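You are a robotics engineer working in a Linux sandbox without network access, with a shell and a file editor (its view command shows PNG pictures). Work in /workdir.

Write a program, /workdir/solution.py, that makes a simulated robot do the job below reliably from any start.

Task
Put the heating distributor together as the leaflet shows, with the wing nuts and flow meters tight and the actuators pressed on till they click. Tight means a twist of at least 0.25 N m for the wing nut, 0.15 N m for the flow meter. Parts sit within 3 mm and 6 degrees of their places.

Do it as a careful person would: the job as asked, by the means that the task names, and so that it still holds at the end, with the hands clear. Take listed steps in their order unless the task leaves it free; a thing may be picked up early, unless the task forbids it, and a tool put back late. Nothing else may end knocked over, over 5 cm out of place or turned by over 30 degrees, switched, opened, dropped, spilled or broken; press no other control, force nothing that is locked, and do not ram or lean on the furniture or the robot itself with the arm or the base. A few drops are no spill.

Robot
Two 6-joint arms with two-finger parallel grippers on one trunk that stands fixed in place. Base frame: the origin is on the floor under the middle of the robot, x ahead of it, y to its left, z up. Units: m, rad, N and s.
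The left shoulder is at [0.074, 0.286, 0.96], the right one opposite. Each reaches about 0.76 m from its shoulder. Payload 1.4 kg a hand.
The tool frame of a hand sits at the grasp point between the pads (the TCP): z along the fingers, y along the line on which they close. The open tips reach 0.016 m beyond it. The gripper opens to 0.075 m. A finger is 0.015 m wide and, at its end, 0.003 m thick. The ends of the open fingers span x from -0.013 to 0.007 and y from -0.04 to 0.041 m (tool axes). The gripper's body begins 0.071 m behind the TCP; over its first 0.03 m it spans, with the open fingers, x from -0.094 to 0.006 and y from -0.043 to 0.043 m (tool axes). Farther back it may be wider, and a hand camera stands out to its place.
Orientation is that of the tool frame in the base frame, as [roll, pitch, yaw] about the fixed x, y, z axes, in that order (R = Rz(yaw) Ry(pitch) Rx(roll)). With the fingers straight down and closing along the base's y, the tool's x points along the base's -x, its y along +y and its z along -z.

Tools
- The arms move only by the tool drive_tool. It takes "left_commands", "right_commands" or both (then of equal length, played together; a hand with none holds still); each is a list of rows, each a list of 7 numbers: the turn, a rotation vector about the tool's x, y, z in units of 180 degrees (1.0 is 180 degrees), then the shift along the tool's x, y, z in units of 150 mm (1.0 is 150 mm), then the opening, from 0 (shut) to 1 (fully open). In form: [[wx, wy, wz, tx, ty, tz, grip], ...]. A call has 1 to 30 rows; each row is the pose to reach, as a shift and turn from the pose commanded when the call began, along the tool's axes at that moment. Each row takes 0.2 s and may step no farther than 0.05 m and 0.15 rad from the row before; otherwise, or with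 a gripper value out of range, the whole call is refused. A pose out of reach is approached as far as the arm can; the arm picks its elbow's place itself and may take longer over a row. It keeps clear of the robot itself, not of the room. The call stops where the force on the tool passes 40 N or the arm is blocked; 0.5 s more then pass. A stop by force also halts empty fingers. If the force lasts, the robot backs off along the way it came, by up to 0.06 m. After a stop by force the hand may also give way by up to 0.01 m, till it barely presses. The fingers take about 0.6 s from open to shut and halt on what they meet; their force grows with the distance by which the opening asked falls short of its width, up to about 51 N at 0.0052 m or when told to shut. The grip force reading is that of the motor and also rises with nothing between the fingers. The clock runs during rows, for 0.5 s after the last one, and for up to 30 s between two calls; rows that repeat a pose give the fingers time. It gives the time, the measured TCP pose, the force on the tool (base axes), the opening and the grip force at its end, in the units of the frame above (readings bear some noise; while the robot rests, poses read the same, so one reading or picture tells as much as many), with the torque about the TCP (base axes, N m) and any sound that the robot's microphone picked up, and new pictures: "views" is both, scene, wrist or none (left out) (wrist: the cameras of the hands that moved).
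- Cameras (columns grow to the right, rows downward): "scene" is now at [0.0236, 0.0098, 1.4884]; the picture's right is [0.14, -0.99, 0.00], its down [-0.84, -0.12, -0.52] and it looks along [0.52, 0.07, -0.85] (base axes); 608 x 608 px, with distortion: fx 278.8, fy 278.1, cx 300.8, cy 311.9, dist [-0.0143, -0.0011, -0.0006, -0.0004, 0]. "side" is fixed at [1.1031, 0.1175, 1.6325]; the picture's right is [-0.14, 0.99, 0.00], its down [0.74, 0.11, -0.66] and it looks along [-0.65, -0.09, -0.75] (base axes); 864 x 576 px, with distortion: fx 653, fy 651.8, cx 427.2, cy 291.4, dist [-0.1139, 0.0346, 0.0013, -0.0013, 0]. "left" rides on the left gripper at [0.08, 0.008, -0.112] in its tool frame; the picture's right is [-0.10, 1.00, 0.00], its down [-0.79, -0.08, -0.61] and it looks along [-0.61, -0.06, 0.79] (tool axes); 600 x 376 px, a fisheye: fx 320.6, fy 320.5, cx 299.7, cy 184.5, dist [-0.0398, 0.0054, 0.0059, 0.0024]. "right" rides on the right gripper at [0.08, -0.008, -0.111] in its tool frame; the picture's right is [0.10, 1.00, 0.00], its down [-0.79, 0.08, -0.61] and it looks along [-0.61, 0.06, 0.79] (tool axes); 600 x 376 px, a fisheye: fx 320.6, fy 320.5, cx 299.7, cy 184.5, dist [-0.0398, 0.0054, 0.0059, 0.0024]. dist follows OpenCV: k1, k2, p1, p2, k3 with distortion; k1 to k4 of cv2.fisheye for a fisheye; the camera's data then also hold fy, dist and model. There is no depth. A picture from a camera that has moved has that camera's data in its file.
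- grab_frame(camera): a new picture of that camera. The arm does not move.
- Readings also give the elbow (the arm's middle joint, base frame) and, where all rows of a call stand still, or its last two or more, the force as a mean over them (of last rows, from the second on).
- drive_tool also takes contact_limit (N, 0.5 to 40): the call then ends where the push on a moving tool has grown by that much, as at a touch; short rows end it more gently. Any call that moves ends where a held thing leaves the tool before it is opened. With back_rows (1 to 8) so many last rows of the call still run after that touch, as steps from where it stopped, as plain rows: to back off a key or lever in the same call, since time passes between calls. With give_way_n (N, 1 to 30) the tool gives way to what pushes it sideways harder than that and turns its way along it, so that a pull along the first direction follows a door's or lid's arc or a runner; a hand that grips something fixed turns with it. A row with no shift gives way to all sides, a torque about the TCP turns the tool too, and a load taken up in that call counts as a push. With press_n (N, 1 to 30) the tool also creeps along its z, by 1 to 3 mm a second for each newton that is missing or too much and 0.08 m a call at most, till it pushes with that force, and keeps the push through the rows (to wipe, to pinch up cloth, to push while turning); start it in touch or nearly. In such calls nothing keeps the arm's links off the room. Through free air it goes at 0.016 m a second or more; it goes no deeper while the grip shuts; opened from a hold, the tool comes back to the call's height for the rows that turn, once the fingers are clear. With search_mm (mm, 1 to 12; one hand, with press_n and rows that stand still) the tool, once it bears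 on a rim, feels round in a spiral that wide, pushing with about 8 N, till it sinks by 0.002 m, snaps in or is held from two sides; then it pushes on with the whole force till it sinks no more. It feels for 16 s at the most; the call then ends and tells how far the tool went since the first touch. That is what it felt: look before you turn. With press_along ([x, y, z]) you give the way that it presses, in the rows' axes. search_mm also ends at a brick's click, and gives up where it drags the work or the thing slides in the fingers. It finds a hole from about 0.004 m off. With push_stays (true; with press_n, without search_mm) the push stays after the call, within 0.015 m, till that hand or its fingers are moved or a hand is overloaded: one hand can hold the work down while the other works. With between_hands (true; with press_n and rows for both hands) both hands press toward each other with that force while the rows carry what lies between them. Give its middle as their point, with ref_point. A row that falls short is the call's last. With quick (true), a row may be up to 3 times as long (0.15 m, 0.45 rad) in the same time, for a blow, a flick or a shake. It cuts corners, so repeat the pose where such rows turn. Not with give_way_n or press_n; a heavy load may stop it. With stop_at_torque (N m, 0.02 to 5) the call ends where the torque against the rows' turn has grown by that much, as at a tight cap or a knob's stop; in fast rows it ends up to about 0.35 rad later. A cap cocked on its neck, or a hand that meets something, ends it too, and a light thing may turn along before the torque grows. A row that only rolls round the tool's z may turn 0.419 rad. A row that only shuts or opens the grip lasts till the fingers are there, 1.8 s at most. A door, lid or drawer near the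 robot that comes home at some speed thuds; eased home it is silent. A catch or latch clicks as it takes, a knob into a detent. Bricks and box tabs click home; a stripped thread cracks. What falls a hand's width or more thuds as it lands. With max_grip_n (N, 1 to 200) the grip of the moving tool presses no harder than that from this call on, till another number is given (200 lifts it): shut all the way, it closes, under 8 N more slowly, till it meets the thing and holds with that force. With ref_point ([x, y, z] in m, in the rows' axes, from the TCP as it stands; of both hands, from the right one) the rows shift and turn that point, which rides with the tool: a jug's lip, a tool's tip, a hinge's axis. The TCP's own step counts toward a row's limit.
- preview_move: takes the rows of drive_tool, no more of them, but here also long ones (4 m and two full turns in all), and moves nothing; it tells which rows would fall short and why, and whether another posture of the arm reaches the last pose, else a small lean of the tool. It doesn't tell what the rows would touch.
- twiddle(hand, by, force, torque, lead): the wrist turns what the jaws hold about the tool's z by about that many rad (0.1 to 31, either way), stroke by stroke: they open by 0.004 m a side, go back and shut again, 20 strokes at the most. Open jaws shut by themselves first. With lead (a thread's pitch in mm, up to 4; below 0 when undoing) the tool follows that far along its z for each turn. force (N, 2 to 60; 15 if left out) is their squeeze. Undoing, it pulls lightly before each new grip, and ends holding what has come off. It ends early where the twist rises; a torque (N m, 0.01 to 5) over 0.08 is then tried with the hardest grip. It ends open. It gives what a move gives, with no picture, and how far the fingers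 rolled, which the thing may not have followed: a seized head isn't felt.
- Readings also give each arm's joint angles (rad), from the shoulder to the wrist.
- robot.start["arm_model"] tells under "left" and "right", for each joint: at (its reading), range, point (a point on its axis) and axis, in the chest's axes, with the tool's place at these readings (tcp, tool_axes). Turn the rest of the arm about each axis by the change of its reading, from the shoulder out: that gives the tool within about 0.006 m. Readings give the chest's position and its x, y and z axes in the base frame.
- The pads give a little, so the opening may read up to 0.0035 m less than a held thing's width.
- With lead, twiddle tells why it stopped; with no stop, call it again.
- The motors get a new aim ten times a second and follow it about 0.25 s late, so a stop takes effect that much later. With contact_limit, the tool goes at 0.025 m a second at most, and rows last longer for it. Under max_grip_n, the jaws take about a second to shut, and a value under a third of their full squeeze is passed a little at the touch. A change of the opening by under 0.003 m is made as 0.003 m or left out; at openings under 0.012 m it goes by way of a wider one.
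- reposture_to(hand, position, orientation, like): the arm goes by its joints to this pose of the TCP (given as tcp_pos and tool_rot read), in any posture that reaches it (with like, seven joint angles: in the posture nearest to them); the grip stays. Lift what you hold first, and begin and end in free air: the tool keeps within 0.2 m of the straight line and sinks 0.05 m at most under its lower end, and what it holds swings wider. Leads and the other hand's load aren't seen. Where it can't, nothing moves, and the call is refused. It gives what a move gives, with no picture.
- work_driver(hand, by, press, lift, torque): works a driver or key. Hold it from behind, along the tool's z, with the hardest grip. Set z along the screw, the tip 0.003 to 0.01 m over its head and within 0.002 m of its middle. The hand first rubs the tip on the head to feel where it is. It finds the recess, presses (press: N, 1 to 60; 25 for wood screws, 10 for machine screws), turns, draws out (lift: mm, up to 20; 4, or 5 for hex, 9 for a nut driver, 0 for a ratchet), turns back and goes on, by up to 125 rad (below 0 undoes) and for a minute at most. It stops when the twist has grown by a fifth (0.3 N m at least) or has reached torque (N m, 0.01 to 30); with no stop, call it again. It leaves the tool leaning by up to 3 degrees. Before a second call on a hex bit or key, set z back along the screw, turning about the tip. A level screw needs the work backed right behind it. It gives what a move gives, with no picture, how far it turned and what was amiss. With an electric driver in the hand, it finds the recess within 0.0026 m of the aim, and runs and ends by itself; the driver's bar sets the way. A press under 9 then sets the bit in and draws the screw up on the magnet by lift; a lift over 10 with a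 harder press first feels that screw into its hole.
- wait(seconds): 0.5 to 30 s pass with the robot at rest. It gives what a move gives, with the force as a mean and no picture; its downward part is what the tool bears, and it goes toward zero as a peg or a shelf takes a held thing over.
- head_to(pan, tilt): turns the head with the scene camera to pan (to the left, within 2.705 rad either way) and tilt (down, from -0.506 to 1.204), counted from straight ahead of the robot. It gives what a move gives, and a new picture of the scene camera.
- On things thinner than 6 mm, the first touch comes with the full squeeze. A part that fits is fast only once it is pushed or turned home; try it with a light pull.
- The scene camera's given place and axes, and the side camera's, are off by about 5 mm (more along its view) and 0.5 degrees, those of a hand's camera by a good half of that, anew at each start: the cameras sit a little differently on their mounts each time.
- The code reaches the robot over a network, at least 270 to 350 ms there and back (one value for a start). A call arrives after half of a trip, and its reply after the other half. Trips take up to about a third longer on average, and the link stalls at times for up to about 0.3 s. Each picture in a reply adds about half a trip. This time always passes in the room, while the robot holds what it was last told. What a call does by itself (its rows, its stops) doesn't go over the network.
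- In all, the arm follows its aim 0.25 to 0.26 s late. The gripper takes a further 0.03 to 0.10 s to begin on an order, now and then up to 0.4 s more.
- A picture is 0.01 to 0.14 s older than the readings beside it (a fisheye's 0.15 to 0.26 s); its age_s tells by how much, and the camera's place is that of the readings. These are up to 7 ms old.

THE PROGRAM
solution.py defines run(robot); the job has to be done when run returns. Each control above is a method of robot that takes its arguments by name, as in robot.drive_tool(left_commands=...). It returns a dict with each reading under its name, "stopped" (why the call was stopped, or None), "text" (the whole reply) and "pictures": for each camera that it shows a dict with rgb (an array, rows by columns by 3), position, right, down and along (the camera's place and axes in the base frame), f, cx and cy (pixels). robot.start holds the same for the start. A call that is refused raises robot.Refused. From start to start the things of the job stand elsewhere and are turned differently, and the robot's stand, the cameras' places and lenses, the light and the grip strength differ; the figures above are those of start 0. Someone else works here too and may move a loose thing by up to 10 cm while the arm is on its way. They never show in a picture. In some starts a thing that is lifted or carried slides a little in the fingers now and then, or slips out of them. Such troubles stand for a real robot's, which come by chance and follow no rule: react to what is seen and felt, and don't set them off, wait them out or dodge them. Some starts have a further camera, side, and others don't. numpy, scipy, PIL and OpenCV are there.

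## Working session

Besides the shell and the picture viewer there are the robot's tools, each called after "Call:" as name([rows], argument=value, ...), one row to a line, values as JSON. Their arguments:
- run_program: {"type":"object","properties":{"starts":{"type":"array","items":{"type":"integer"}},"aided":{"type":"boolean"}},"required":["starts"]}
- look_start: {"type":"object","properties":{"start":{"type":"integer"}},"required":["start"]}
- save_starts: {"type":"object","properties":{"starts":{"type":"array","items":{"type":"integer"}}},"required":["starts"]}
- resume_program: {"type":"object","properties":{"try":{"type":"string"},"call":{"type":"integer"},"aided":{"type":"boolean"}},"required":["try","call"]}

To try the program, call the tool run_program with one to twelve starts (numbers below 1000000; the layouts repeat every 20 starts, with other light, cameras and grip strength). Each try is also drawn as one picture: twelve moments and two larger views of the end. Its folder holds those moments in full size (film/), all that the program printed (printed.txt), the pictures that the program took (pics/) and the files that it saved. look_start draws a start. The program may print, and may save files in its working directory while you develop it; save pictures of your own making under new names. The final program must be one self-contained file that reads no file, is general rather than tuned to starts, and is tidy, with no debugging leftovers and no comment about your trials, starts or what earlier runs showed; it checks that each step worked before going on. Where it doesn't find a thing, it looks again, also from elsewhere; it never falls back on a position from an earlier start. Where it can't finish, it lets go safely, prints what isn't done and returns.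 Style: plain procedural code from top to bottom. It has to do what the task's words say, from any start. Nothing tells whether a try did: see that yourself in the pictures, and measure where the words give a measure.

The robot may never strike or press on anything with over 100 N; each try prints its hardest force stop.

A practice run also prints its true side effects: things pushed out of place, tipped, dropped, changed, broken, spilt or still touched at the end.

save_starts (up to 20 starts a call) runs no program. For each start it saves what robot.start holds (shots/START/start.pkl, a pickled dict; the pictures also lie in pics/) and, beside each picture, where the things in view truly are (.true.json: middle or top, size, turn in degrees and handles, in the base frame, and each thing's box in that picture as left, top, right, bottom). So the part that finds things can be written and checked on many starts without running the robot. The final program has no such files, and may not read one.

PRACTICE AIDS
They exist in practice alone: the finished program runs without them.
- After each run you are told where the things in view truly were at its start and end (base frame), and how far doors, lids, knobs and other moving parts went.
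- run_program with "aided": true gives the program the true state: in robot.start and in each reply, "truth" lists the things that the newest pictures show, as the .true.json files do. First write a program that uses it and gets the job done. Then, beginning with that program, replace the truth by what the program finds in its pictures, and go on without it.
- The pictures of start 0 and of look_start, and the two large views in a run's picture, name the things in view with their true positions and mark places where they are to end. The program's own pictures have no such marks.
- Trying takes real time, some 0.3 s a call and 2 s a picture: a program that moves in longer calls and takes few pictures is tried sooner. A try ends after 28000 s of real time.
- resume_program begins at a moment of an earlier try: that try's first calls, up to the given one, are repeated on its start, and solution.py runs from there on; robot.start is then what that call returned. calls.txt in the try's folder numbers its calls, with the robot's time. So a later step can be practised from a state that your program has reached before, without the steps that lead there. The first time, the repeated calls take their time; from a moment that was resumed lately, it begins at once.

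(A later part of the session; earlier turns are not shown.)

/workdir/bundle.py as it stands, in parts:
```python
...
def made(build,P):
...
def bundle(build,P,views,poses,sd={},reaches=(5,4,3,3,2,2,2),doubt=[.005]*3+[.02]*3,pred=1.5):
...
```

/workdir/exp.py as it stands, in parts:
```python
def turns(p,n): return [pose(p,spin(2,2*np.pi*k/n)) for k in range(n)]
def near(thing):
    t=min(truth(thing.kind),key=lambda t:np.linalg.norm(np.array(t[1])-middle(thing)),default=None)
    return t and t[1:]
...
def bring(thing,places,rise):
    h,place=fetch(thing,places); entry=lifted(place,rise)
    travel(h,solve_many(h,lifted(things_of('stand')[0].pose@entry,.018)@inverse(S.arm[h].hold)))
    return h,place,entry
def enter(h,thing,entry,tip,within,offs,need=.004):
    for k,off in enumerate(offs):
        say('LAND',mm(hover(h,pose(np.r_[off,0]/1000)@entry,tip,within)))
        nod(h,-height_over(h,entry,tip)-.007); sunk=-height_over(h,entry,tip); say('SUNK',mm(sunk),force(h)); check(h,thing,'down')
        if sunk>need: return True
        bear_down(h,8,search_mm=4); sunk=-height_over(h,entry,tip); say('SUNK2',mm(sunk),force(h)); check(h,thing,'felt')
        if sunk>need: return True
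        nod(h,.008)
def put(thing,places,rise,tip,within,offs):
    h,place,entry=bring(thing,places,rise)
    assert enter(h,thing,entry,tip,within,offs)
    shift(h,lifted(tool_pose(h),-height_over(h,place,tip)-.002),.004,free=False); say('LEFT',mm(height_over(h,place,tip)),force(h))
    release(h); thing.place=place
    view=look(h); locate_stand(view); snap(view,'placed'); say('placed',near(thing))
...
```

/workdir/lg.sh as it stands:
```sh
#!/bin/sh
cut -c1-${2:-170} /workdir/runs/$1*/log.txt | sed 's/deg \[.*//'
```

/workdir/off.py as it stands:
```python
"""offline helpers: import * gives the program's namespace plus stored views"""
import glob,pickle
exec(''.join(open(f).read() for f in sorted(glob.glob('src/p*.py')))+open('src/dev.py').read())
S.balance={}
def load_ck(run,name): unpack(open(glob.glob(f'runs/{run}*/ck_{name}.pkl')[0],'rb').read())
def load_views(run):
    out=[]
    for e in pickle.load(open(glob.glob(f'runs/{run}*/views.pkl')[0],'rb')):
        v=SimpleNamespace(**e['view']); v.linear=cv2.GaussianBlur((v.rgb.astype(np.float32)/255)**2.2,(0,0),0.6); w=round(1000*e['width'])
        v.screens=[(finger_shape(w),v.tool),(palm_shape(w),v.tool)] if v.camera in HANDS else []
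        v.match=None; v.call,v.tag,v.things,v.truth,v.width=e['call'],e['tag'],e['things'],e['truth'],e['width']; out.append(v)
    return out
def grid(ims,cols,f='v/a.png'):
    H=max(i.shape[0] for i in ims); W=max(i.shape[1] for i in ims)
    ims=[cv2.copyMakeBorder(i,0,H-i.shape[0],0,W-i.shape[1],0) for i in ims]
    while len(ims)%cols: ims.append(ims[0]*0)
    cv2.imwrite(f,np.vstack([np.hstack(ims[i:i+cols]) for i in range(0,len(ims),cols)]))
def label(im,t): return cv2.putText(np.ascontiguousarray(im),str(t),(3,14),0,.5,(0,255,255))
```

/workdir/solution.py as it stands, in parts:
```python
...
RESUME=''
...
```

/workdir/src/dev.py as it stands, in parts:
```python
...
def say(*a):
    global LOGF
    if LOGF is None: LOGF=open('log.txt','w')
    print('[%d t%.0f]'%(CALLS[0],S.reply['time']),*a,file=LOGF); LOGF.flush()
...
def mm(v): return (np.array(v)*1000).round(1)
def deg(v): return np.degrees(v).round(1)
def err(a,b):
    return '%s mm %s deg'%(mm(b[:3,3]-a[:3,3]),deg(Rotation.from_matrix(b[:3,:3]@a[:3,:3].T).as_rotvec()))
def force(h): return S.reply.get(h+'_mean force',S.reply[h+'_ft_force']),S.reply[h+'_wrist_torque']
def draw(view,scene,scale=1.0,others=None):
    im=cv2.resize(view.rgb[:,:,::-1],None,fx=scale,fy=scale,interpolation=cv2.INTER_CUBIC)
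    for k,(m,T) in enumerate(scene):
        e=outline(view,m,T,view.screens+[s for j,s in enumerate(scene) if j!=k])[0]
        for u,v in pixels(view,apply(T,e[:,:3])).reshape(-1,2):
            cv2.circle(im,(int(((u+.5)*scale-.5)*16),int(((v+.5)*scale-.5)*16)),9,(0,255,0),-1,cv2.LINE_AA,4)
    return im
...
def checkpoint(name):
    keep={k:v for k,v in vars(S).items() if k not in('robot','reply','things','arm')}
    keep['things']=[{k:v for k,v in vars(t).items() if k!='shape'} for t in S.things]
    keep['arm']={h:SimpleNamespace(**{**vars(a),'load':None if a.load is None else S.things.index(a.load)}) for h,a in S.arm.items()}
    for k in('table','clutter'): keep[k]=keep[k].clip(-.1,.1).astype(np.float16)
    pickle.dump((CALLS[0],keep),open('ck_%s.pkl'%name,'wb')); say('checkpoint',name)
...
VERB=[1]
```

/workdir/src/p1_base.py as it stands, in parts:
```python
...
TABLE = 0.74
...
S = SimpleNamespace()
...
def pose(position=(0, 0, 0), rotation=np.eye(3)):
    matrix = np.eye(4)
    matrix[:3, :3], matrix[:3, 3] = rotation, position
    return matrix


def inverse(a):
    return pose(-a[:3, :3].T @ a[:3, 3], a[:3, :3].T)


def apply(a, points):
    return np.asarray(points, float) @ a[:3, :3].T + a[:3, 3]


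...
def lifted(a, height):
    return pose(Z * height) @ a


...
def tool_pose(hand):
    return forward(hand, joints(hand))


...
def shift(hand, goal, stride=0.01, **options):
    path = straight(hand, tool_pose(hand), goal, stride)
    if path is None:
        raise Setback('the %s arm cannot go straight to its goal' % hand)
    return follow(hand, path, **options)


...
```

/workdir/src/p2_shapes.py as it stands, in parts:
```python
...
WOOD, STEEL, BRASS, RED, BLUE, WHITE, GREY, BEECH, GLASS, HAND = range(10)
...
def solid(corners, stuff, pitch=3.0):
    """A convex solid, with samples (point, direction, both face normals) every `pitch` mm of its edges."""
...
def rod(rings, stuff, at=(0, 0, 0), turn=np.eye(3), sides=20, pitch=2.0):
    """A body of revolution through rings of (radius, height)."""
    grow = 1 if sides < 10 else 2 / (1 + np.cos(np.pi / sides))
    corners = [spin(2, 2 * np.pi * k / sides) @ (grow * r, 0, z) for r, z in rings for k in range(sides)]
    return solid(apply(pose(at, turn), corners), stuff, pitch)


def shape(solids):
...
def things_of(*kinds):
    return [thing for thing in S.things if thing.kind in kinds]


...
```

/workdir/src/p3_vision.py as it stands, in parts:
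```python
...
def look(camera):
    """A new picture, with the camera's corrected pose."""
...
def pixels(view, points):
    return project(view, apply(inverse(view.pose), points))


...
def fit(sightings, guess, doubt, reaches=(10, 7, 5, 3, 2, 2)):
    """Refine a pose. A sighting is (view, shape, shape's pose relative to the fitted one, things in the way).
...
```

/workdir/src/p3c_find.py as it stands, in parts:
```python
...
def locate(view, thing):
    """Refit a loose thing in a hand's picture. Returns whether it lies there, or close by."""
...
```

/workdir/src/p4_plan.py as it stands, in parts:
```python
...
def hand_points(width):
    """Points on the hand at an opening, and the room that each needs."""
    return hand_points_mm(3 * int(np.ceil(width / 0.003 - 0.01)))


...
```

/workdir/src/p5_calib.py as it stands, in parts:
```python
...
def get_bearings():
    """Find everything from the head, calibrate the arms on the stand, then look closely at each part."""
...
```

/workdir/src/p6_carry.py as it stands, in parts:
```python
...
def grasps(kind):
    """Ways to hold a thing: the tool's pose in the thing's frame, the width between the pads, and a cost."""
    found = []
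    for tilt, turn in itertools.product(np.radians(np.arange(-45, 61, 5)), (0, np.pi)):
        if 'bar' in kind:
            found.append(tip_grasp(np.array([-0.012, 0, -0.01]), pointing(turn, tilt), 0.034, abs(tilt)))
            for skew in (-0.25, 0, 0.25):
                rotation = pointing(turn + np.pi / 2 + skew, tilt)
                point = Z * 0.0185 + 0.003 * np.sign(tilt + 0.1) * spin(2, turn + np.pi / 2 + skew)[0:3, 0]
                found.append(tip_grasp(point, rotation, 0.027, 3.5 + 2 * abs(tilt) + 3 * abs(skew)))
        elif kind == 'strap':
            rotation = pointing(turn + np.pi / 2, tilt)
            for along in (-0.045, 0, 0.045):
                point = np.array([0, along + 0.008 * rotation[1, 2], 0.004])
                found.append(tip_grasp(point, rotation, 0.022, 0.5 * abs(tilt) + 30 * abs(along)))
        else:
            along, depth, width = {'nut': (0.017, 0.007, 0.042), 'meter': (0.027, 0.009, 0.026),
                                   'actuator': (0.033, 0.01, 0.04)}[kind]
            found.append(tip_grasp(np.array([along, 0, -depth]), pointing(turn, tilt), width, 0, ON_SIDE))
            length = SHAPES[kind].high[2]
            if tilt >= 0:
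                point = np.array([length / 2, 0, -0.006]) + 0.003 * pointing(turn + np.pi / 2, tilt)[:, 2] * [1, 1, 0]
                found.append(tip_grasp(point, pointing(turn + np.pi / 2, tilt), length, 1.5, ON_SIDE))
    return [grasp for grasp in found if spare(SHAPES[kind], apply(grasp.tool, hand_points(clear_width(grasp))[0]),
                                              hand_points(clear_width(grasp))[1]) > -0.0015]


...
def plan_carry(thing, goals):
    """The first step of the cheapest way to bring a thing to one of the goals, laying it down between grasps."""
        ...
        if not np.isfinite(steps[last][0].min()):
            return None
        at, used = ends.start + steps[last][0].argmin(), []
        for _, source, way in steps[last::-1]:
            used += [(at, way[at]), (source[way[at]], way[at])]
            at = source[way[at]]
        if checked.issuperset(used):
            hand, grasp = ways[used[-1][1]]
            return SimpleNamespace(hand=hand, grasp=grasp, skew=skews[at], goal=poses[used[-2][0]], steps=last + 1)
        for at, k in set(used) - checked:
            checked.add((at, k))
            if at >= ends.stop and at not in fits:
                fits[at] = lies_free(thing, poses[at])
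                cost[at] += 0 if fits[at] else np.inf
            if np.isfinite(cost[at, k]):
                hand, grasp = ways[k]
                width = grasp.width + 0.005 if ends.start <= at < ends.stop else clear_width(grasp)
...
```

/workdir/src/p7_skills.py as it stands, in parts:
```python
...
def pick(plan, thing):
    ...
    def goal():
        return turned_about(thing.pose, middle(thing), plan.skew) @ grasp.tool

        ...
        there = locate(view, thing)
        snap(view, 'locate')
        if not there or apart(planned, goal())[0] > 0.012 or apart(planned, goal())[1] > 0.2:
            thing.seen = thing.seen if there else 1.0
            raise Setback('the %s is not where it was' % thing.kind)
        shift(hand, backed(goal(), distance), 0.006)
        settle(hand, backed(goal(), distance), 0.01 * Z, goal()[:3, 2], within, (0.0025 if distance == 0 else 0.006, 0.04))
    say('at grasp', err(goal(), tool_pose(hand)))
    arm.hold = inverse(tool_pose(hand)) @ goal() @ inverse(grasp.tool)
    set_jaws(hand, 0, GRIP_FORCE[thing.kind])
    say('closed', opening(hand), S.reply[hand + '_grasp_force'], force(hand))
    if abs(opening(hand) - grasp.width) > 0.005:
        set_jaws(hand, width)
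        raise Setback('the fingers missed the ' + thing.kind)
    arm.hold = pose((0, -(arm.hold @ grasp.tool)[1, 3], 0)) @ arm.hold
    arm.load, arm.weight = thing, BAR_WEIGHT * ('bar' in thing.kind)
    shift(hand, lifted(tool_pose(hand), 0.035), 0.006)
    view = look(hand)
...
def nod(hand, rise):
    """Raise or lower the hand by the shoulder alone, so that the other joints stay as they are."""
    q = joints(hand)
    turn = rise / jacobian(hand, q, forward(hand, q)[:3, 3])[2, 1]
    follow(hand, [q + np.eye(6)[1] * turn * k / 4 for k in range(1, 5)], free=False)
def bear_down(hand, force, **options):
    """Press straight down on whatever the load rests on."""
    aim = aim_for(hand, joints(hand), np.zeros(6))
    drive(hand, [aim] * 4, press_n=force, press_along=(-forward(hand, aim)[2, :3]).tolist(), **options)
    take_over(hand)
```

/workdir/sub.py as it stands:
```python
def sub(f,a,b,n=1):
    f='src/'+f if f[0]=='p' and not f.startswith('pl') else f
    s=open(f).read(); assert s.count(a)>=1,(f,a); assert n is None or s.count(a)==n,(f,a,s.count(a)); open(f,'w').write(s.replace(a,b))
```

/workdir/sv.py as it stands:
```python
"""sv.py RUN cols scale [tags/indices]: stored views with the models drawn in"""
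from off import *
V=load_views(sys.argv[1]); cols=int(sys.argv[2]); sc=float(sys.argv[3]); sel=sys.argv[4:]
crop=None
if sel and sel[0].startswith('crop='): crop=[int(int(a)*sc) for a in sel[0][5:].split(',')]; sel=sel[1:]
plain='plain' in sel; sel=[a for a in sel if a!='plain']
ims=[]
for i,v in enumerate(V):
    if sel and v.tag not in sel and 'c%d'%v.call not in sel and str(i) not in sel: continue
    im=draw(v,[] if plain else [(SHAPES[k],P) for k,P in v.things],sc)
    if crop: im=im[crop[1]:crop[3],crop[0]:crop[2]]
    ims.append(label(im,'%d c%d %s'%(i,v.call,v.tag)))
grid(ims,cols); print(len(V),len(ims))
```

```bash
cd /workdir; python3 - <<'E'
from sub import sub
sub('p6_carry.py',"goal=poses[used[-2][0]], steps=last + 1)","goal=poses[used[-2][0]], steps=last + 1,\n                                   cost=steps[last][0].min())")
sub('p6_carry.py',"'nut': (0.017, 0.007, 0.042), 'meter': (0.027, 0.009, 0.026),\n                                   'actuator': (0.033, 0.01, 0.04)}","'nut': (0.017, 0.007, 0.042), 'meter': (0.027, 0.0115, 0.026),\n                                   'actuator': (0.033, 0.01, 0.04)}")
f='p7_skills.py'
sub(f,"""    arm.hold = inverse(tool_pose(hand)) @ goal() @ inverse(grasp.tool)
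""","""    lies = goal() @ inverse(grasp.tool)
    if thing.kind in ('nut', 'meter'):
        shift(hand, lifted(goal(), -0.004), 0.002, free=False, push=2)
        lowest = apply(tool_pose(hand), hand_points(width)[0])[:, 2].min()
        say('touch', err(goal(), tool_pose(hand)), 'table', mm(lowest - TABLE), 'seen', mm(lies[2, 3] - thing.shape.high[1] - TABLE), force(hand))
        view = look(hand)
        locate(view, thing)
        lies = goal() @ inverse(grasp.tool)
        say('seen', mm(lies[2, 3] - thing.shape.high[1] - TABLE), near(thing))
    arm.hold = inverse(tool_pose(hand)) @ lies
""")
s=open('src/'+f).read(); a=s.index('def bear_down'); open('src/'+f,'w').write(s[:a])
E
python3 - <<'E'
s=open('/workdir/e2.py').read()
a=s.index("        bear_down"); b=s.index("        nod(h,.008)")
s=s[:a]+s[b:]
s=s.replace("def put(thing,places,rise,tip,within,offs):","HOPS=[(0,0),(0,1.5),(0,-1.5),(1.5,0),(-1.5,0),(0,3),(0,-3)]\ndef put(thing,places,rise,tip,within,offs=HOPS):")
s+='''def best(kind,placess):
    st=things_of('stand')[0]
    P=[(plan_carry(t,[st.pose@p for p in pl]),t,pl) for t in things_of(kind) if t.place is None for pl in placess]
    say('best',[p and (p.steps,round(p.cost,1)) for p,_,_ in P])
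    return min([x for x in P if x[0]],key=lambda x:x[0].cost)[1:]
'''
open('/workdir/e2.py','w').write(s)
E
cat > e3.py <<'E'
def main():
    VERB[0]=0
    if not RESUME: get_bearings(); checkpoint('cal')
    for k,y,r in (('red bar',.055,.02),('blue bar',-.055,.02)):
        put(things_of(k)[0],turns((0,y,.067),1),r,np.zeros(3),.001)
    checkpoint('bars')
    for th,x in zip(things_of('strap'),(-.105,.105)):
        put(th,turns((x,0,.072),2),.022,np.array([0,0,.012]),.0005)
    checkpoint('straps')
    th,pl=best('nut',[turns((x,0,.0895),24) for x in (-.105,.105)])
    h,place,entry=bring(th,pl,.0165); S.cur=h,place,entry; checkpoint('nut')
    enter(h,th,entry,np.zeros(3),.0004,[(0,0)],.002); checkpoint('down')
E
cat e2.py e3.py > exp.py; python3 build.py exp.py; cat pl.py; cat dump.py
```

```text
from off import *
import json
exec(open('e1.py').read())
def tr(s):
    th={}
    for f in sorted(glob.glob(f'shots/{s}/pics/*.true.json')):
        for t in json.load(open(f))['things']: th[(t['name'],tuple(t['centre']))]=t
    return list(th.values())
def world(s):
    S.things=[]; S.arm={h:SimpleNamespace(offset=np.zeros(6),load=None,width=.075) for h in HANDS}; S.random=np.random.default_rng(0); world_from(tr(s))
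def turns(p,n): return [pose(p,spin(2,2*np.pi*k/n)) for k in range(n)]
def jobs():
    yield 'red bar',[turns((0,.055,.067),1)]
    yield 'blue bar',[turns((0,-.055,.067),1)]
    yield 'strap',[turns((x,0,.072),2) for x in(-.105,.105)]
    yield 'nut',[turns((x,0,.104),24) for x in(-.105,.105)]
    yield 'meter',[turns((x,.055,.092),24) for x in(-.05,0,.05)]
    yield 'actuator',[turns((x,-.055,.086),24) for x in(-.05,0,.05)]
def why(s,th,goals):
    def cnt(P,w):
        ik=ok=0; best=-1
        for h in HANDS:
            for g in grasps(th.kind):
                for Q in P:
                    T=Q@g.tool
                    if min(slack(h,solve_many(h,T)),slack(h,solve_many(h,lifted(T,.035))))>.08:
                        ik+=1; r=room_for(h,g,th,Q,g.width+w); ok+=r>-.001; best=max(best,r)
        return ik,int(ok),round(best*1000,1)
    c=middle(th); h=min(HANDS,key=lambda h:radius(h,c)); ax=th.pose[:3,2 if th.kind in SMALL else 1 if th.kind=='strap' else 0]
    print('   why',s,th.kind,c[:2],h,'r%.2f'%radius(h,c),'rel %.0f'%(((deg(heading(ax)-bearing(h,c)))+180)%360-180),'start',cnt([th.pose],.018),'goal',cnt(goals,.005),'r%.2f'%min(radius(h,goals[0][:3,3]) for h in HANDS),len(free_spots(th)))
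if __name__=='__main__':
  for s in map(int,sys.argv[1:]):
    world(s); st=things_of('stand')[0]; row=[]; t0=time.time()
    for kind,places in jobs():
        places.sort(key=lambda p:-min(radius(h,(st.pose@p[0])[:3,3]) for h in HANDS))
        for th,pl in zip(things_of(kind),places):
            goals=[st.pose@p for p in pl]; txt=''
            for i in range(4):
                p=plan_carry(th,goals)
                if p is None: txt+='X'; why(s,th,goals); th.pose=goals[0]; break
                tl=(p.goal@p.grasp.tool)[2,2]
                txt+=p.hand[0]+('~' if p.skew else '')+('E' if p.grasp.cost==1.5 else '')+('B' if p.grasp.width==.027 else ''); th.pose=p.goal
                if p.steps==1: txt+='%.0f'%np.degrees(np.arccos(-tl)); break
            row.append(kind[0]+':'+txt)
    print(s,' '.join(row),'%.0fs'%(time.time()-t0),flush=True)
import json,glob,pickle,sys
for s in range(20):
    th={}
    for f in sorted(glob.glob(f'shots/{s}/pics/*.true.json')):
        for t in json.load(open(f))['things']:
            th[(t['name'],tuple(t['centre']))]=t
    d=pickle.load(open(f'shots/{s}/start.pkl','rb'))
    print('==',s,list(d['pictures']),d['left_tcp_pos'],d['right_tcp_pos'],d['head pan, tilt'], d['chest position'])
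    o=''
    for k in sorted(th):
        t=th[k]
        if 'thumb' in t['name']: continue
        o+=f"{t['name'][:9]}({t['centre'][0]:.3f},{t['centre'][1]:.3f},{t['centre'][2]:.3f},y{t['yaw']:.0f},t{t['tilt']}) "
    print(o)
```

Call:
run_program(starts=[6,13], aided=true)

```text
start 6: the program ran to its end; ended at 216 s after 78 calls; force stops 0; side effects: hm flow is still touched; picture: runs/030_start6/film.png
truly, at the start (base frame, m): distributor stand middle [0.537, 0.224, 0.793], turned -86.0 degrees; red flow bar middle [0.43, 0.492, 0.788], turned -6.0 degrees; blue return bar middle [0.439, 0.579, 0.788], turned -6.0 degrees; clamp strap middle [0.348, 0.205, 0.747], turned -175.0 degrees; clamp strap middle [0.286, -0.069, 0.747], turned 165.0 degrees; wing nut middle [0.324, -0.21, 0.748], turned 127.0 degrees; wing nut middle [0.294, 0.172, 0.748], turned -27.0 degrees; flow meter middle [0.264, 0.017, 0.753], turned 145.0 degrees; valve actuator middle [0.608, -0.032, 0.76], turned 84.0 degrees; flow meter middle [0.597, 0.029, 0.753], turned 34.0 degrees; valve actuator middle [0.337, 0.081, 0.76], turned -18.0 degrees; flow meter middle [0.489, -0.039, 0.753], turned 35.0 degrees; valve actuator middle [0.601, -0.158, 0.76], turned -83.0 degrees; thumb screw middle [0.35, -0.387, 0.762], turned -90.0 degrees; thumb screw middle [0.35, -0.429, 0.762], turned -90.0 degrees; thumb screw middle [0.35, -0.345, 0.762], turned -90.0 degrees
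truly, at the end (base frame, m): distributor stand middle [0.537, 0.224, 0.793], turned -86.0 degrees; red flow bar middle [0.597, 0.211, 0.836], turned 94.0 degrees; blue return bar middle [0.439, 0.579, 0.788], turned -6.0 degrees; clamp strap middle [0.348, 0.205, 0.747], turned -175.0 degrees; clamp strap middle [0.286, -0.069, 0.747], turned 165.0 degrees; wing nut middle [0.324, -0.21, 0.748], turned 127.0 degrees; wing nut middle [0.294, 0.172, 0.748], turned -27.0 degrees; flow meter middle [0.264, 0.017, 0.753], turned 145.0 degrees; valve actuator middle [0.608, -0.032, 0.76], turned 84.0 degrees; flow meter middle [0.597, 0.029, 0.753], turned 34.0 degrees; valve actuator middle [0.337, 0.081, 0.76], turned -18.0 degrees; flow meter middle [0.489, -0.039, 0.753], turned 35.0 degrees; valve actuator middle [0.601, -0.158, 0.76], turned -83.0 degrees; distributor leaflet middle [0.764, 0.21, 0.873], turned -90.0 degrees; bar rest middle [0.452, 0.534, 0.76], turned -6.0 degrees; thumb screw middle [0.35, -0.471, 0.762], turned -90.0 degrees
n.py", line 1595, in enter
    say('LAND',mm(hover(h,pose(np.r_[off,0]/1000)@entry,tip,within)))
                  ~~~~~^^^^^^^^^^^^^^^^^^^^^^^^^^^^^^^^^^^^^^^^^^^^
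  File "solution.py", line 1461, in hover
    settle(hand, goal, point, way, within, (0.0025, slop))
    ~~~~~~^^^^^^^^^^^^^^^^^^^^^^^^^^^^^^^^^^^^^^^^^^^^^^^^
  File "solution.py", line 302, in settle
    shift(hand, goal, 0.005)
    ~~~~~^^^^^^^^^^^^^^^^^^^
  File "solution.py", line 285, in shift
    raise Setback('the %s arm cannot go straight to its goal' % hand)
<run_path>.Setback: the left arm cannot go straight to its goal

start 13: the program ran to its end; ended at 840 s after 356 calls; force stops 0; side effects: none; picture: runs/030_start13/film.png
truly, at the start (base frame, m): distributor stand middle [0.513, 0.208, 0.793], turned -86.0 degrees; red flow bar middle [0.561, 0.444, 0.788], turned -10.0 degrees; blue return bar middle [0.575, 0.531, 0.788], turned -10.0 degrees; clamp strap middle [0.361, 0.302, 0.747], turned 8.0 degrees; clamp strap middle [0.371, 0.128, 0.747], turned -6.0 degrees; wing nut middle [0.346, -0.008, 0.748], turned 133.0 degrees; wing nut middle [0.288, -0.12, 0.748], turned 139.0 degrees; flow meter middle [0.602, -0.189, 0.753], turned -52.0 degrees; valve actuator middle [0.471, -0.303, 0.76], turned 84.0 degrees; flow meter middle [0.277, 0.101, 0.753], turned 142.0 degrees; valve actuator middle [0.569, 0.002, 0.76], turned 1.0 degrees; flow meter middle [0.572, -0.261, 0.753], turned 148.0 degrees; valve actuator middle [0.466, 0.021, 0.76], turned -3.0 degrees; thumb screw middle [0.35, -0.395, 0.762], turned -90.0 degrees; thumb screw middle [0.35, -0.437, 0.762], turned -90.0 degrees; thumb screw middle [0.35, -0.479, 0.762], turned -90.0 degrees
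truly, at the end (base frame, m): distributor stand middle [0.513, 0.208, 0.793], turned -86.0 degrees; red flow bar middle [0.569, 0.194, 0.804], turned 94.0 degrees; blue return bar middle [0.459, 0.186, 0.804], turned 94.0 degrees; clamp strap middle [0.52, 0.103, 0.822], turned -86.0 degrees; clamp strap middle [0.505, 0.312, 0.822], turned 94.0 degrees; wing nut middle [0.346, -0.008, 0.748], turned 133.0 degrees; wing nut middle [0.288, -0.12, 0.748], turned 139.0 degrees; flow meter middle [0.602, -0.189, 0.753], turned -52.0 degrees; valve actuator middle [0.471, -0.303, 0.76], turned 84.0 degrees; flow meter middle [0.277, 0.101, 0.753], turned 142.0 degrees; valve actuator middle [0.569, 0.002, 0.76], turned 1.0 degrees; flow meter middle [0.572, -0.261, 0.753], turned 148.0 degrees; valve actuator middle [0.466, 0.021, 0.76], turned -3.0 degrees; meter holder middle [0.445, -0.13, 0.751], turned -90.0 degrees; thumb screw middle [0.35, -0.395, 0.762], turned -90.0 degrees; thumb screw middle [0.35, -0.437, 0.762], turned -90.0 degrees
Traceback (most recent call last):
  File "solution.py", line 1571, in run
    main()
    ~~~~^^
  File "solution.py", line 1623, in main
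    h,place,entry=bring(th,pl,.0165); S.cur=h,place,entry; checkpoint('nut')
                  ~~~~~^^^^^^^^^^^^^
  File "solution.py", line 1590, in bring
    h,place=fetch(thing,places); entry=lifted(place,rise)
    ^^^^^^^
TypeError: cannot unpack non-iterable NoneType object
```

```bash
cd /workdir; ./lg.sh 030_start6 170 | grep -v -e '] load' -e '] rim' | tail -42 | head -28; ./lg.sh 030_start13 170 | grep -v -e '] load' -e '] stand' -e 'hover' -e '] rim' | grep -e bar -e nut -e touch -e SETB -e best -e SUNK -e clos -e seen| head -70
```

```text
[48 t153] locate meter 0.80 0.76 103 [ 1.5 -0.   1.8] mm [ 0.1 -0.1 -0.3] deg
[48 t153] locate actuator 0.99 0.83 144 [ 1.3 -4.7  1.4] mm [-0.   0.2 -2. ] deg
[50 t157] locate nut 0.88 0.86 84 [ 1.6 -0.6  0.5] mm [-0.1 -0.  -4.6] deg
[50 t157] locate strap 0.58 0.93 92 [ 2.7 -0.  -0.3] mm [  -0.4    0.  -179.7] deg
[52 t163] locate red bar 0.66 0.54 142 [-2.9 -3.1  3.2] mm [-0.1 -0.4  0.1] deg
[52 t163] locate blue bar 0.78 0.53 346 [-1.2 -3.8  5.2] mm [ 0.4  0.  -1. ] deg
[52 t163] checkpoint cal
[52 t163] plan red bar left 1 0 0.034 35.0 [0.592  0.2292 0.807 ]
[54 t170] locate red bar 0.54 0.56 131 [-0.4  0.   2.9] mm [   0.7    1.3 -179.9] deg
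[54 t170] SETBACK the red bar is not where it was
[54 t170] plan red bar left 1 0 0.034 5.0 [0.592  0.2292 0.807 ]
[56 t176] locate red bar 0.75 0.47 133 [-1.2 -1.  -0.3] mm [-0.4  0.5  0.1] deg
[59 t180] locate red bar 0.80 0.39 125 [ 0.5  0.5 -1. ] mm [-0.7 -0.7 -0. ] deg
[62 t186] at grasp [-0.4 -0.4  0.8] mm [ 0.   0.4 -0.2] deg
[63 t187] closed 0.0338 49.7 ([-3.1, -0.4, 1.4], [0.07, -0.01, -0.03])
[68 t200] stand 0.98 177 [ 2.6 -0.3  1.6] mm [-0.  -0.1 -0. ] 
[68 t200] hover [  5.1  -0.2 -22.5] mm [-3.3  1.3  0.3] deg ([0.589, 0.211, 0.85], 94.0, 4)
[78 t215] stand 0.98 182 [0.1 0.1 1.7] mm [-0.1  0.5 -0. ] 
[78 t215] hover [-2.9  0.  -6.9] mm [-0.1  1.8 -0.2] deg ([0.597, 0.211, 0.836], 94.0, 2)
[78 t215] Traceback (most recent call last):
  File "solution.py", line 1571, in run
    main()
    ~~~~^^
  File "solution.py", line 1617, in main
    put(things_of(k)[0],turns((0,y,.067),1),r,np.zeros(3),.001)
    ~~~^^^^^^^^^^^^^^^^^^^^^^^^^^^^^^^^^^^^^^^^^^^^^^^^^^^^^^^^
  File "solution.py", line 1602, in put
    assert enter(h,thing,entry,tip,within,offs)
[46 t141] locate nut 0.78 0.78 75 [ 1.1 -1.   0.9] mm [-0.  -0.1  7.1] deg
[46 t141] locate nut 0.67 0.55 61 [ 1.9  0.3 -0.5] mm [-0.2 -0.   6.1] deg
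[57 t175] locate red bar 0.73 0.55 214 [-1.6 -2.6  3. ] mm [-0.1  0.1 -0.3] deg
[57 t175] locate blue bar 0.83 0.48 350 [-3.6 -4.9  4.4] mm [0.4 0.3 0.4] deg
[57 t175] plan red bar left 1 0 0.034 25.0 [0.5686 0.2127 0.807 ]
[59 t180] locate red bar 0.76 0.35 192 [-0.7  0.3  0.7] mm [ 0.9 -0.  -0.1] deg
[61 t183] locate red bar 0.71 0.41 183 [ 0.8 -0.8 -0.4] mm [  0.2  -2.1 180. ] deg
[61 t183] SETBACK the red bar is not where it was
[61 t183] plan red bar left 2 0 0.034 20.0 [0.295 0.305 0.781]
[63 t188] locate red bar 0.72 0.36 208 [-0.9  0.3  0.7] mm [0.1 0.2 0.1] deg
[66 t192] locate red bar 0.83 0.27 207 [0.5 0.  0.4] mm [-0.6  0.   0. ] deg
[69 t198] closed 0.0339 51.5 ([-4.9, -1.1, 0.8], [0.05, -0.15, 0.0])
[78 t219] locate red bar 0.59 0.30 177 [ 0.3 -6.7  0.6] mm [0.4 1.2 0.7] deg
[78 t219] plan red bar left 1 0 0.034 0.0 [0.5686 0.2127 0.807 ]
[80 t225] locate red bar 0.70 0.42 135 [ 0.7 -0.5 -0.2] mm [-0.6 -0.2  0. ] deg
[82 t228] locate red bar 0.74 0.31 130 [ 0.3  0.  -0.2] mm [ 0.1 -0.8  0. ] deg
[86 t235] closed 0.0339 51.9 ([-0.4, -0.4, -0.5], [0.03, 0.0, 0.01])
[96 t259] SUNK -0.2 ([0.0, 0.0, -3.8], [0.12, 0.02, 0.01])
[110 t278] SUNK 5.9 ([-8.9, 0.6, -5.9], [0.15, 0.01, -0.02])
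[116 t286] plan blue bar left 1 0 0.034 30.1 [0.4596 0.2024 0.8078]
[118 t294] locate blue bar 0.67 0.28 156 [ 0.9  0.7 -0.5] mm [-0.4  0.  -0.3] deg
[120 t298] locate blue bar 0.68 0.37 136 [ 0.6 -1.  -0.1] mm [  0.7  -0.2 179.9] deg
[120 t298] SETBACK the blue bar is not where it was
[120 t298] plan blue bar left 2 0 0.034 35.0 [0.295 0.34  0.781]
[122 t302] locate blue bar 0.48 0.27 116 [-0.   0.9  0.9] mm [-0.1  0.2  0.2] deg
[122 t302] SETBACK the blue bar is not where it was
[124 t308] locate blue bar 0.79 0.49 244 [1.2 0.2 0.8] mm [   0.2   -0.1 -179.8] deg
[124 t308] plan blue bar left 1 0 0.034 30.1 [0.4596 0.2024 0.8078]
[126 t313] locate blue bar 0.68 0.28 157 [-2.1  1.1 -0.6] mm [ 0.7  0.4 -0.1] deg
[129 t319] locate blue bar 0.64 0.38 133 [ 0.6 -1.  -1.1] mm [  0.9  -1.2 179.9] deg
[129 t319] SETBACK the blue bar is not where it was
[129 t319] plan blue bar left 2 0 0.034 35.0 [0.295 0.34  0.781]
[131 t323] locate blue bar 0.51 0.28 125 [0.6 0.5 1.6] mm [-0.3 -0.1  0.2] deg
[131 t323] SETBACK the blue bar is not where it was
[133 t329] locate blue bar 0.69 0.52 248 [-0.3 -0.4  1.8] mm [-0.3 -0.1  0.3] deg
[133 t329] plan blue bar left 2 0 0.034 35.0 [0.295 0.34  0.781]
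[135 t335] locate blue bar 0.52 0.28 137 [ 0.3  1.1 -1. ] mm [ 0.2  0.1 -0.2] deg
[137 t339] locate blue bar 0.60 0.21 110 [ 0.5 -1.4 -0.1] mm [-0.  -0.1 -0. ] deg
[141 t349] closed 0.0339 51.9 ([1.0, 0.3, 0.0], [-0.07, 0.02, -0.01])
[150 t370] locate blue bar 0.40 0.23 97 [-1.6  1.5  1. ] mm [-0.6 -0.7 -0.4] deg
[150 t370] plan blue bar left 1 0 0.034 0.1 [0.4596 0.2024 0.8078]
[153 t386] locate blue bar 0.78 0.41 161 [-0.7  5.5  1.3] mm [ 0.7  1.2 -0.5] deg
[156 t391] locate blue bar 0.72 0.29 117 [ 0.5 -0.1 -0.2] mm [ 0.3 -0.7  0.2] deg
[159 t399] closed 0.0339 52.2 ([1.7, 0.7, -0.4], [-0.07, -0.02, 0.02])
[172 t422] SUNK 5.5 ([-4.4, 1.8, -5.5], [0.11, 0.01, -0.03])
[178 t431] checkpoint bars
[188 t450] closed 0.0216 51.9 ([1.2, 0.1, 0.3], [0.02, 0.05, 0.0])
[198 t469] SUNK 7.2 ([-3.9, -0.9, -0.1], [-0.02, 0.06, 0.01])
[212 t496] closed 0.0216 51.8 ([-1.3, -1.0, 0.5], [-0.01, -0.01, 0.0])
[224 t519] SUNK 1.9 ([-7.1, 1.9, 0.5], [0.03, -0.02, -0.01])
[236 t536] SUNK 3.4 ([-0.4, -0.1, -0.1], [0.02, 0.04, 0.02])
[253 t560] SUNK -0.7 ([-8.7, 3.7, 1.0], [-0.01, -0.04, -0.02])
[262 t572] SUNK -0.8 ([-5.5, 1.9, 3.0], [0.04, 0.08, 0.04])
[283 t603] SUNK 5.0 ([-0.9, 0.5, -0.5], [-0.01, 0.04, 0.02])
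[289 t611] best [(1, np.float64(5.6)), (1, np.float64(4.0)), (2, np.float64(8.5)), (2, np.float64(8.0))]
[289 t611] plan nut left 1 0.0 0.042 50.0 [0.5209 0.1015 0.8316]
[292 t624] locate nut 0.58 0.60 54 [ 1.2 -1.   0.5] mm [ 0.1 -0.1 -0.5] deg
[295 t629] locate nut 0.32 0.40 30 [ 0.7 -0.2  2.1] mm [ 0.  -0.   0.4] deg
[295 t629] SETBACK the nut is not where it was
[300 t649] locate nut 0.73 0.76 70 [-1.2  0.7  0.6] mm [ 0.  -0.1  1.1] deg
[300 t649] plan nut left 1 0.0 0.042 50.0 [0.5209 0.1015 0.8316]
[305 t668] locate nut 0.54 0.60 49 [ 2.2  0.2 -0.1] mm [ 0.1 -0.1 -1.3] deg
[308 t672] locate nut 0.34 0.45 32 [ 0.4 -0.1  0.9] mm [-0.  -0.   0.7] deg
[308 t672] SETBACK the nut is not where it was
[313 t692] locate nut 0.83 0.79 80 [-1.6 -0.1 -0.3] mm [-0.  -0.   1.2] deg
[313 t692] plan nut left 1 0.0 0.042 50.0 [0.5209 0.1015 0.8316]
[318 t711] locate nut 0.47 0.49 41 [ 1.3 -1.2  0.1] mm [ 0.1 -0.1 -2.1] deg
[318 t711] SETBACK the nut is not where it was
[323 t730] locate nut 0.81 0.78 78 [ 0.3  0.1 -0.5] mm [ 0.  -0.1  0.5] deg
[323 t730] plan nut left 1 0.0 0.042 50.0 [0.5209 0.1015 0.8316]
```

```bash
cd /workdir; python3 sv.py 030_start13 2 3 crop=170,60,430,230 c292 c295 c308 c318
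```

```text
103 4
```

View /workdir/v/a.png

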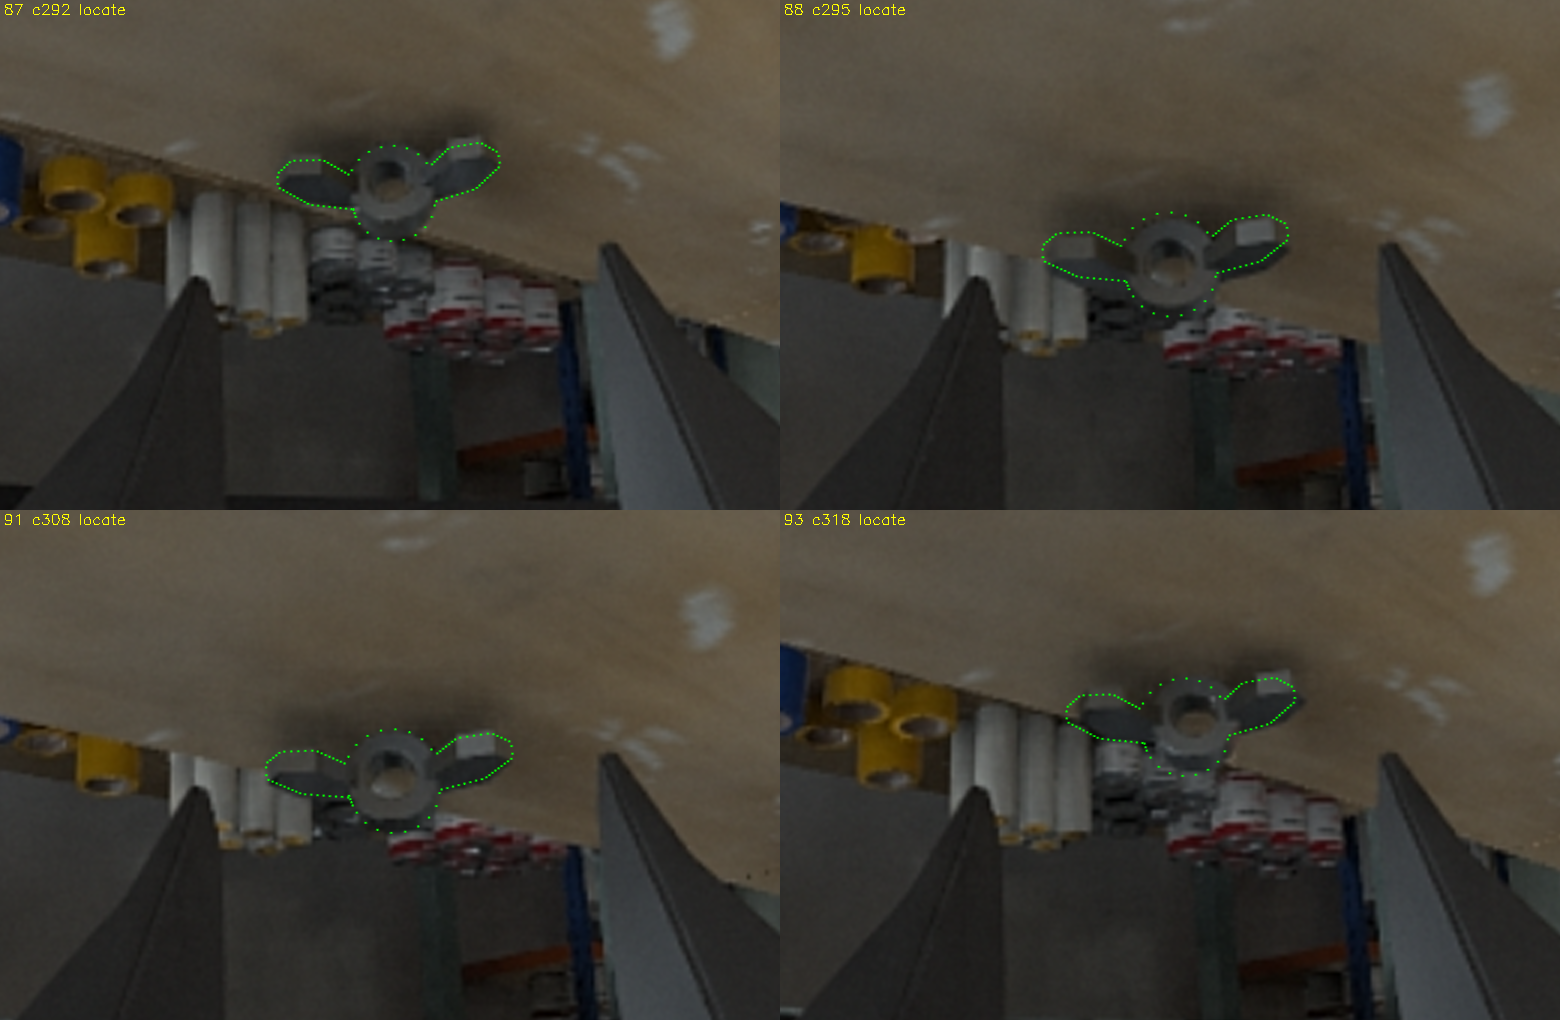

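```bash
cd /workdir; cat bundle.py; cat b2.py | head -40
```

```text
"""bundle(build, P0, views, poses): joint fit of shape parameters (dict, mm) and per-view object poses"""
from off import *
import off
_solid=off.solid
CORN=[]; ONLY=[False]
def solid_rec(corners,stuff,pitch=3.0):
    c=np.array(corners,float)/1000; CORN.append(c)
    if ONLY[0]: return None
    s=_solid(corners,stuff,pitch); ij=[]
    hull=ConvexHull(c)
    for i,(tri,nb) in enumerate(zip(hull.simplices,hull.neighbors)):
        for k,j in enumerate(nb):
            ia,ib=np.delete(tri,k); n=hull.equations[[i,j],:3]; L=np.linalg.norm(c[ib]-c[ia])
            if pitch and j>i and n[0]@n[1]<0.99999 and L>0.0008:
                cnt=max(1,round(1000*L/pitch)); ij+=[(ia,ib,(m+.5)/cnt) for m in range(cnt)]
    s.ij=np.reshape(ij,(-1,3)); return s
off.solid=solid_rec; solid=solid_rec
def made(build,P):
    CORN.clear(); sol=build(P); C0=[c for c in CORN]; form=shape(sol); base=np.cumsum([0]+[len(c) for c in C0]); 
    ij=np.vstack([s.ij+[b,b,0] for s,b in zip(sol,base)]); C0=np.vstack(C0); D=[]
    ONLY[0]=True
    for k in P:
        CORN.clear(); build({**P,k:P[k]+1e-3}); d=(np.vstack(CORN)-C0)/1e-3
        D.append(d[ij[:,0].astype(int)]*(1-ij[:,2:])+d[ij[:,1].astype(int)]*ij[:,2:])
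    ONLY[0]=False
    return form,np.stack(D,-1)
def bundle(build,P,views,poses,sd={},reaches=(5,4,3,3,2,2,2),doubt=[.005]*3+[.02]*3,pred=1.5):
    P0=dict(P); names=list(P); n=len(names); poses0=list(poses); poses=list(poses)
    for reach in reaches:
        form,D=made(build,P); index={tuple(e[:6].round(7)):i for i,e in enumerate(form.edges)}; rows=[]
        for k,(v,T) in enumerate(zip(views,poses)):
            e=outline(v,form,T,v.screens)[0]; m,o,c=find_edges(v,form,T,v.screens,reach)
            idx=[index[tuple(x[:6].round(7))] for x in e]; A=np.zeros((len(e),n+6*len(views)))
            A[:,:n]=np.einsum('ni,nip->np',m[:,:3],D[idx]); A[:,n+6*k:n+6*k+6]=m; rows.append((A,o,c))
        A,o,c=(np.concatenate(x) for x in zip(*rows))
        prior=np.diag(1/np.square(np.r_[[sd.get(k,pred) for k in names],np.tile(doubt,len(views))]))
        strayed=np.r_[[P[k]-P0[k] for k in names],np.concatenate([to_vector(inverse(a)@b) for a,b in zip(poses0,poses)])]
        step=np.zeros(A.shape[1])
        for sc in np.geomspace(reach,max(.5,reach/5),6):
            w=c/(1+((o-A@step)/sc)**2)**2; H=A.T@(A*w[:,None])+prior; step=np.linalg.solve(H,A.T@(w*o)-prior@strayed)
        P={k:P[k]+step[i] for i,k in enumerate(names)}; poses=[T@from_vector(step[n+6*k:n+6*k+6]) for k,T in enumerate(poses)]
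    s=np.sqrt(np.diag(np.linalg.inv(H)))
    print('share',round(((abs(o-A@step)<1)&(c>.2)).mean(),2),' '.join('%s=%.2f(%.2f)'%(k,P[k],s[i]) for i,k in enumerate(names)))
    return P,poses,made(build,P)[0]
from bundle import *
def build(p):
    p=SimpleNamespace(**p); s=[]
    ring=[(p.r*np.cos(a),p.r*np.sin(a)) for a in np.linspace(0,2*np.pi,13)]
    rim=[(p.w,0),(p.w,6),(p.w,p.L),(0,p.L),(-p.w,p.L),(-p.w,6),(-p.w,0)]; rim=rim+[(-x,-y) for x,y in rim[1:]]
    for k in range(12): s.append(solid([(x,y,z) for x,y in ring[k:k+2]+rim[k:k+2] for z in(p.z0,p.z1)],STEEL,2))
    s+=[box((-p.w,p.w),(side*p.l0,side*p.l1),(0,p.z0),STEEL,2) for side in(-1,1)]
    return s
P=dict(r=4.7,w=11,L=76.5,z0=11,z1=15,l0=73.5,l1=77)
V=[v for v in load_views('021') if v.tag=='strap']+[v for v in load_views('015') if v.call in(104,106)]
form,_=made(build,P)
def guess(v):
    c=[T for k,T in v.things if k=='strap']; T=c[1] if v.tag=='strap' else c[0]
    return lifted(levelled(T),-.006)
poses=[fit([(v,form,np.eye(4),v.screens)],guess(v),[.006,.006,.002]+[.01,.01,.03],(14,10,7,5,3)).pose for v in V]
P,poses,form=bundle(build,P,V[:5],poses[:5],dict(z1=.2),reaches=(4,3,3,2,2),pred=1.5,doubt=[.003]*3+[.01]*3)
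for T in poses: print(mm(T[:3,3]),deg(Rotation.from_matrix(T[:3,:3]).as_euler('xyz')))
grid([draw(V[i],[(form,poses[i])],2.6)[0:420,x:x+800] for i,x in((0,380),(2,380),(1,500),(3,300))],2)
```

```bash
cd /workdir; cat > b3.py <<'E'
from bundle import *
def build(p):
    p=SimpleNamespace(**p)
    o=[(7,p.a),(p.bx,p.bz),(p.cx,p.cz),(p.dx,p.dz),(p.ex,p.ez),(6,p.f)]
    return [rod([(p.r0,0),(p.r1,p.h)],STEEL,pitch=1.2)]+[solid([(s*x,y,z) for x,z in o for y in(-p.t,p.t)],STEEL,1) for s in(-1,1)]
P=dict(r0=8.4,r1=7.4,h=10,t=1.8,a=1.5,bx=16.4,bz=6.9,cx=20.9,cz=17,dx=17.4,dz=22,ex=11.7,ez=20.9,f=10.5)
form,_=made(build,P); V=[];T=[]
for run,calls in(('027',(279,282,286)),('029',(236,239,243)),('030_start13',(292,295,300,308,313,318))):
    for v in load_views(run):
        if v.call in calls:
            g=min([P for k,P in v.things if k=='nut'],key=lambda P:np.linalg.norm(P[:3,3]-v.tool[:3,3]))
            V.append(v); T.append(fit([(v,form,np.eye(4),v.screens)],g,[.002]*3+[.05]*3,(5,4,3)).pose)
P,T,form=bundle(build,P,V,T,dict(cx=.2),reaches=(4,3,3,2,2,2),pred=1.,doubt=[.002]*3+[.05]*3)
for t in T: print(mm(t[2,3]-TABLE),deg(np.arcsin(t[2,[0,2]])))
ims=[]
for v,t in zip(V,T):
    c=(pixels(v,apply(t,(0,0,.011)))*3).astype(int); ims.append(draw(v,[(form,t)],3)[max(0,c[1]-110):c[1]+110,c[0]-175:c[0]+175])
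grid(ims,4)
E
python3 b3.py
```

```text
share 0.72 r0=8.29(0.19) r1=8.14(0.23) h=9.23(0.31) t=2.11(0.13) a=2.28(0.31) bx=17.27(0.18) bz=7.82(0.29) cx=20.72(0.10) cz=16.51(0.30) dx=17.66(0.23) dz=21.20(0.30) ex=11.98(0.21) ez=20.21(0.31) f=9.53(0.38)
9.4 [1. 0.]
8.3 [1.8 0.6]
45.4 [ 0.6 -1.6]
10.3 [-0.4 -1.4]
9.5 [ 0.3 -0.5]
43.1 [ 0.1 -2.3]
9.6 [-0.6 -1.2]
11.4 [-0.6 -0.9]
10.2 [-0.9 -0.2]
10.7 [-0.8 -0.7]
9.9 [-1.2 -0.4]
9.8 [-1.  -1.1]
```

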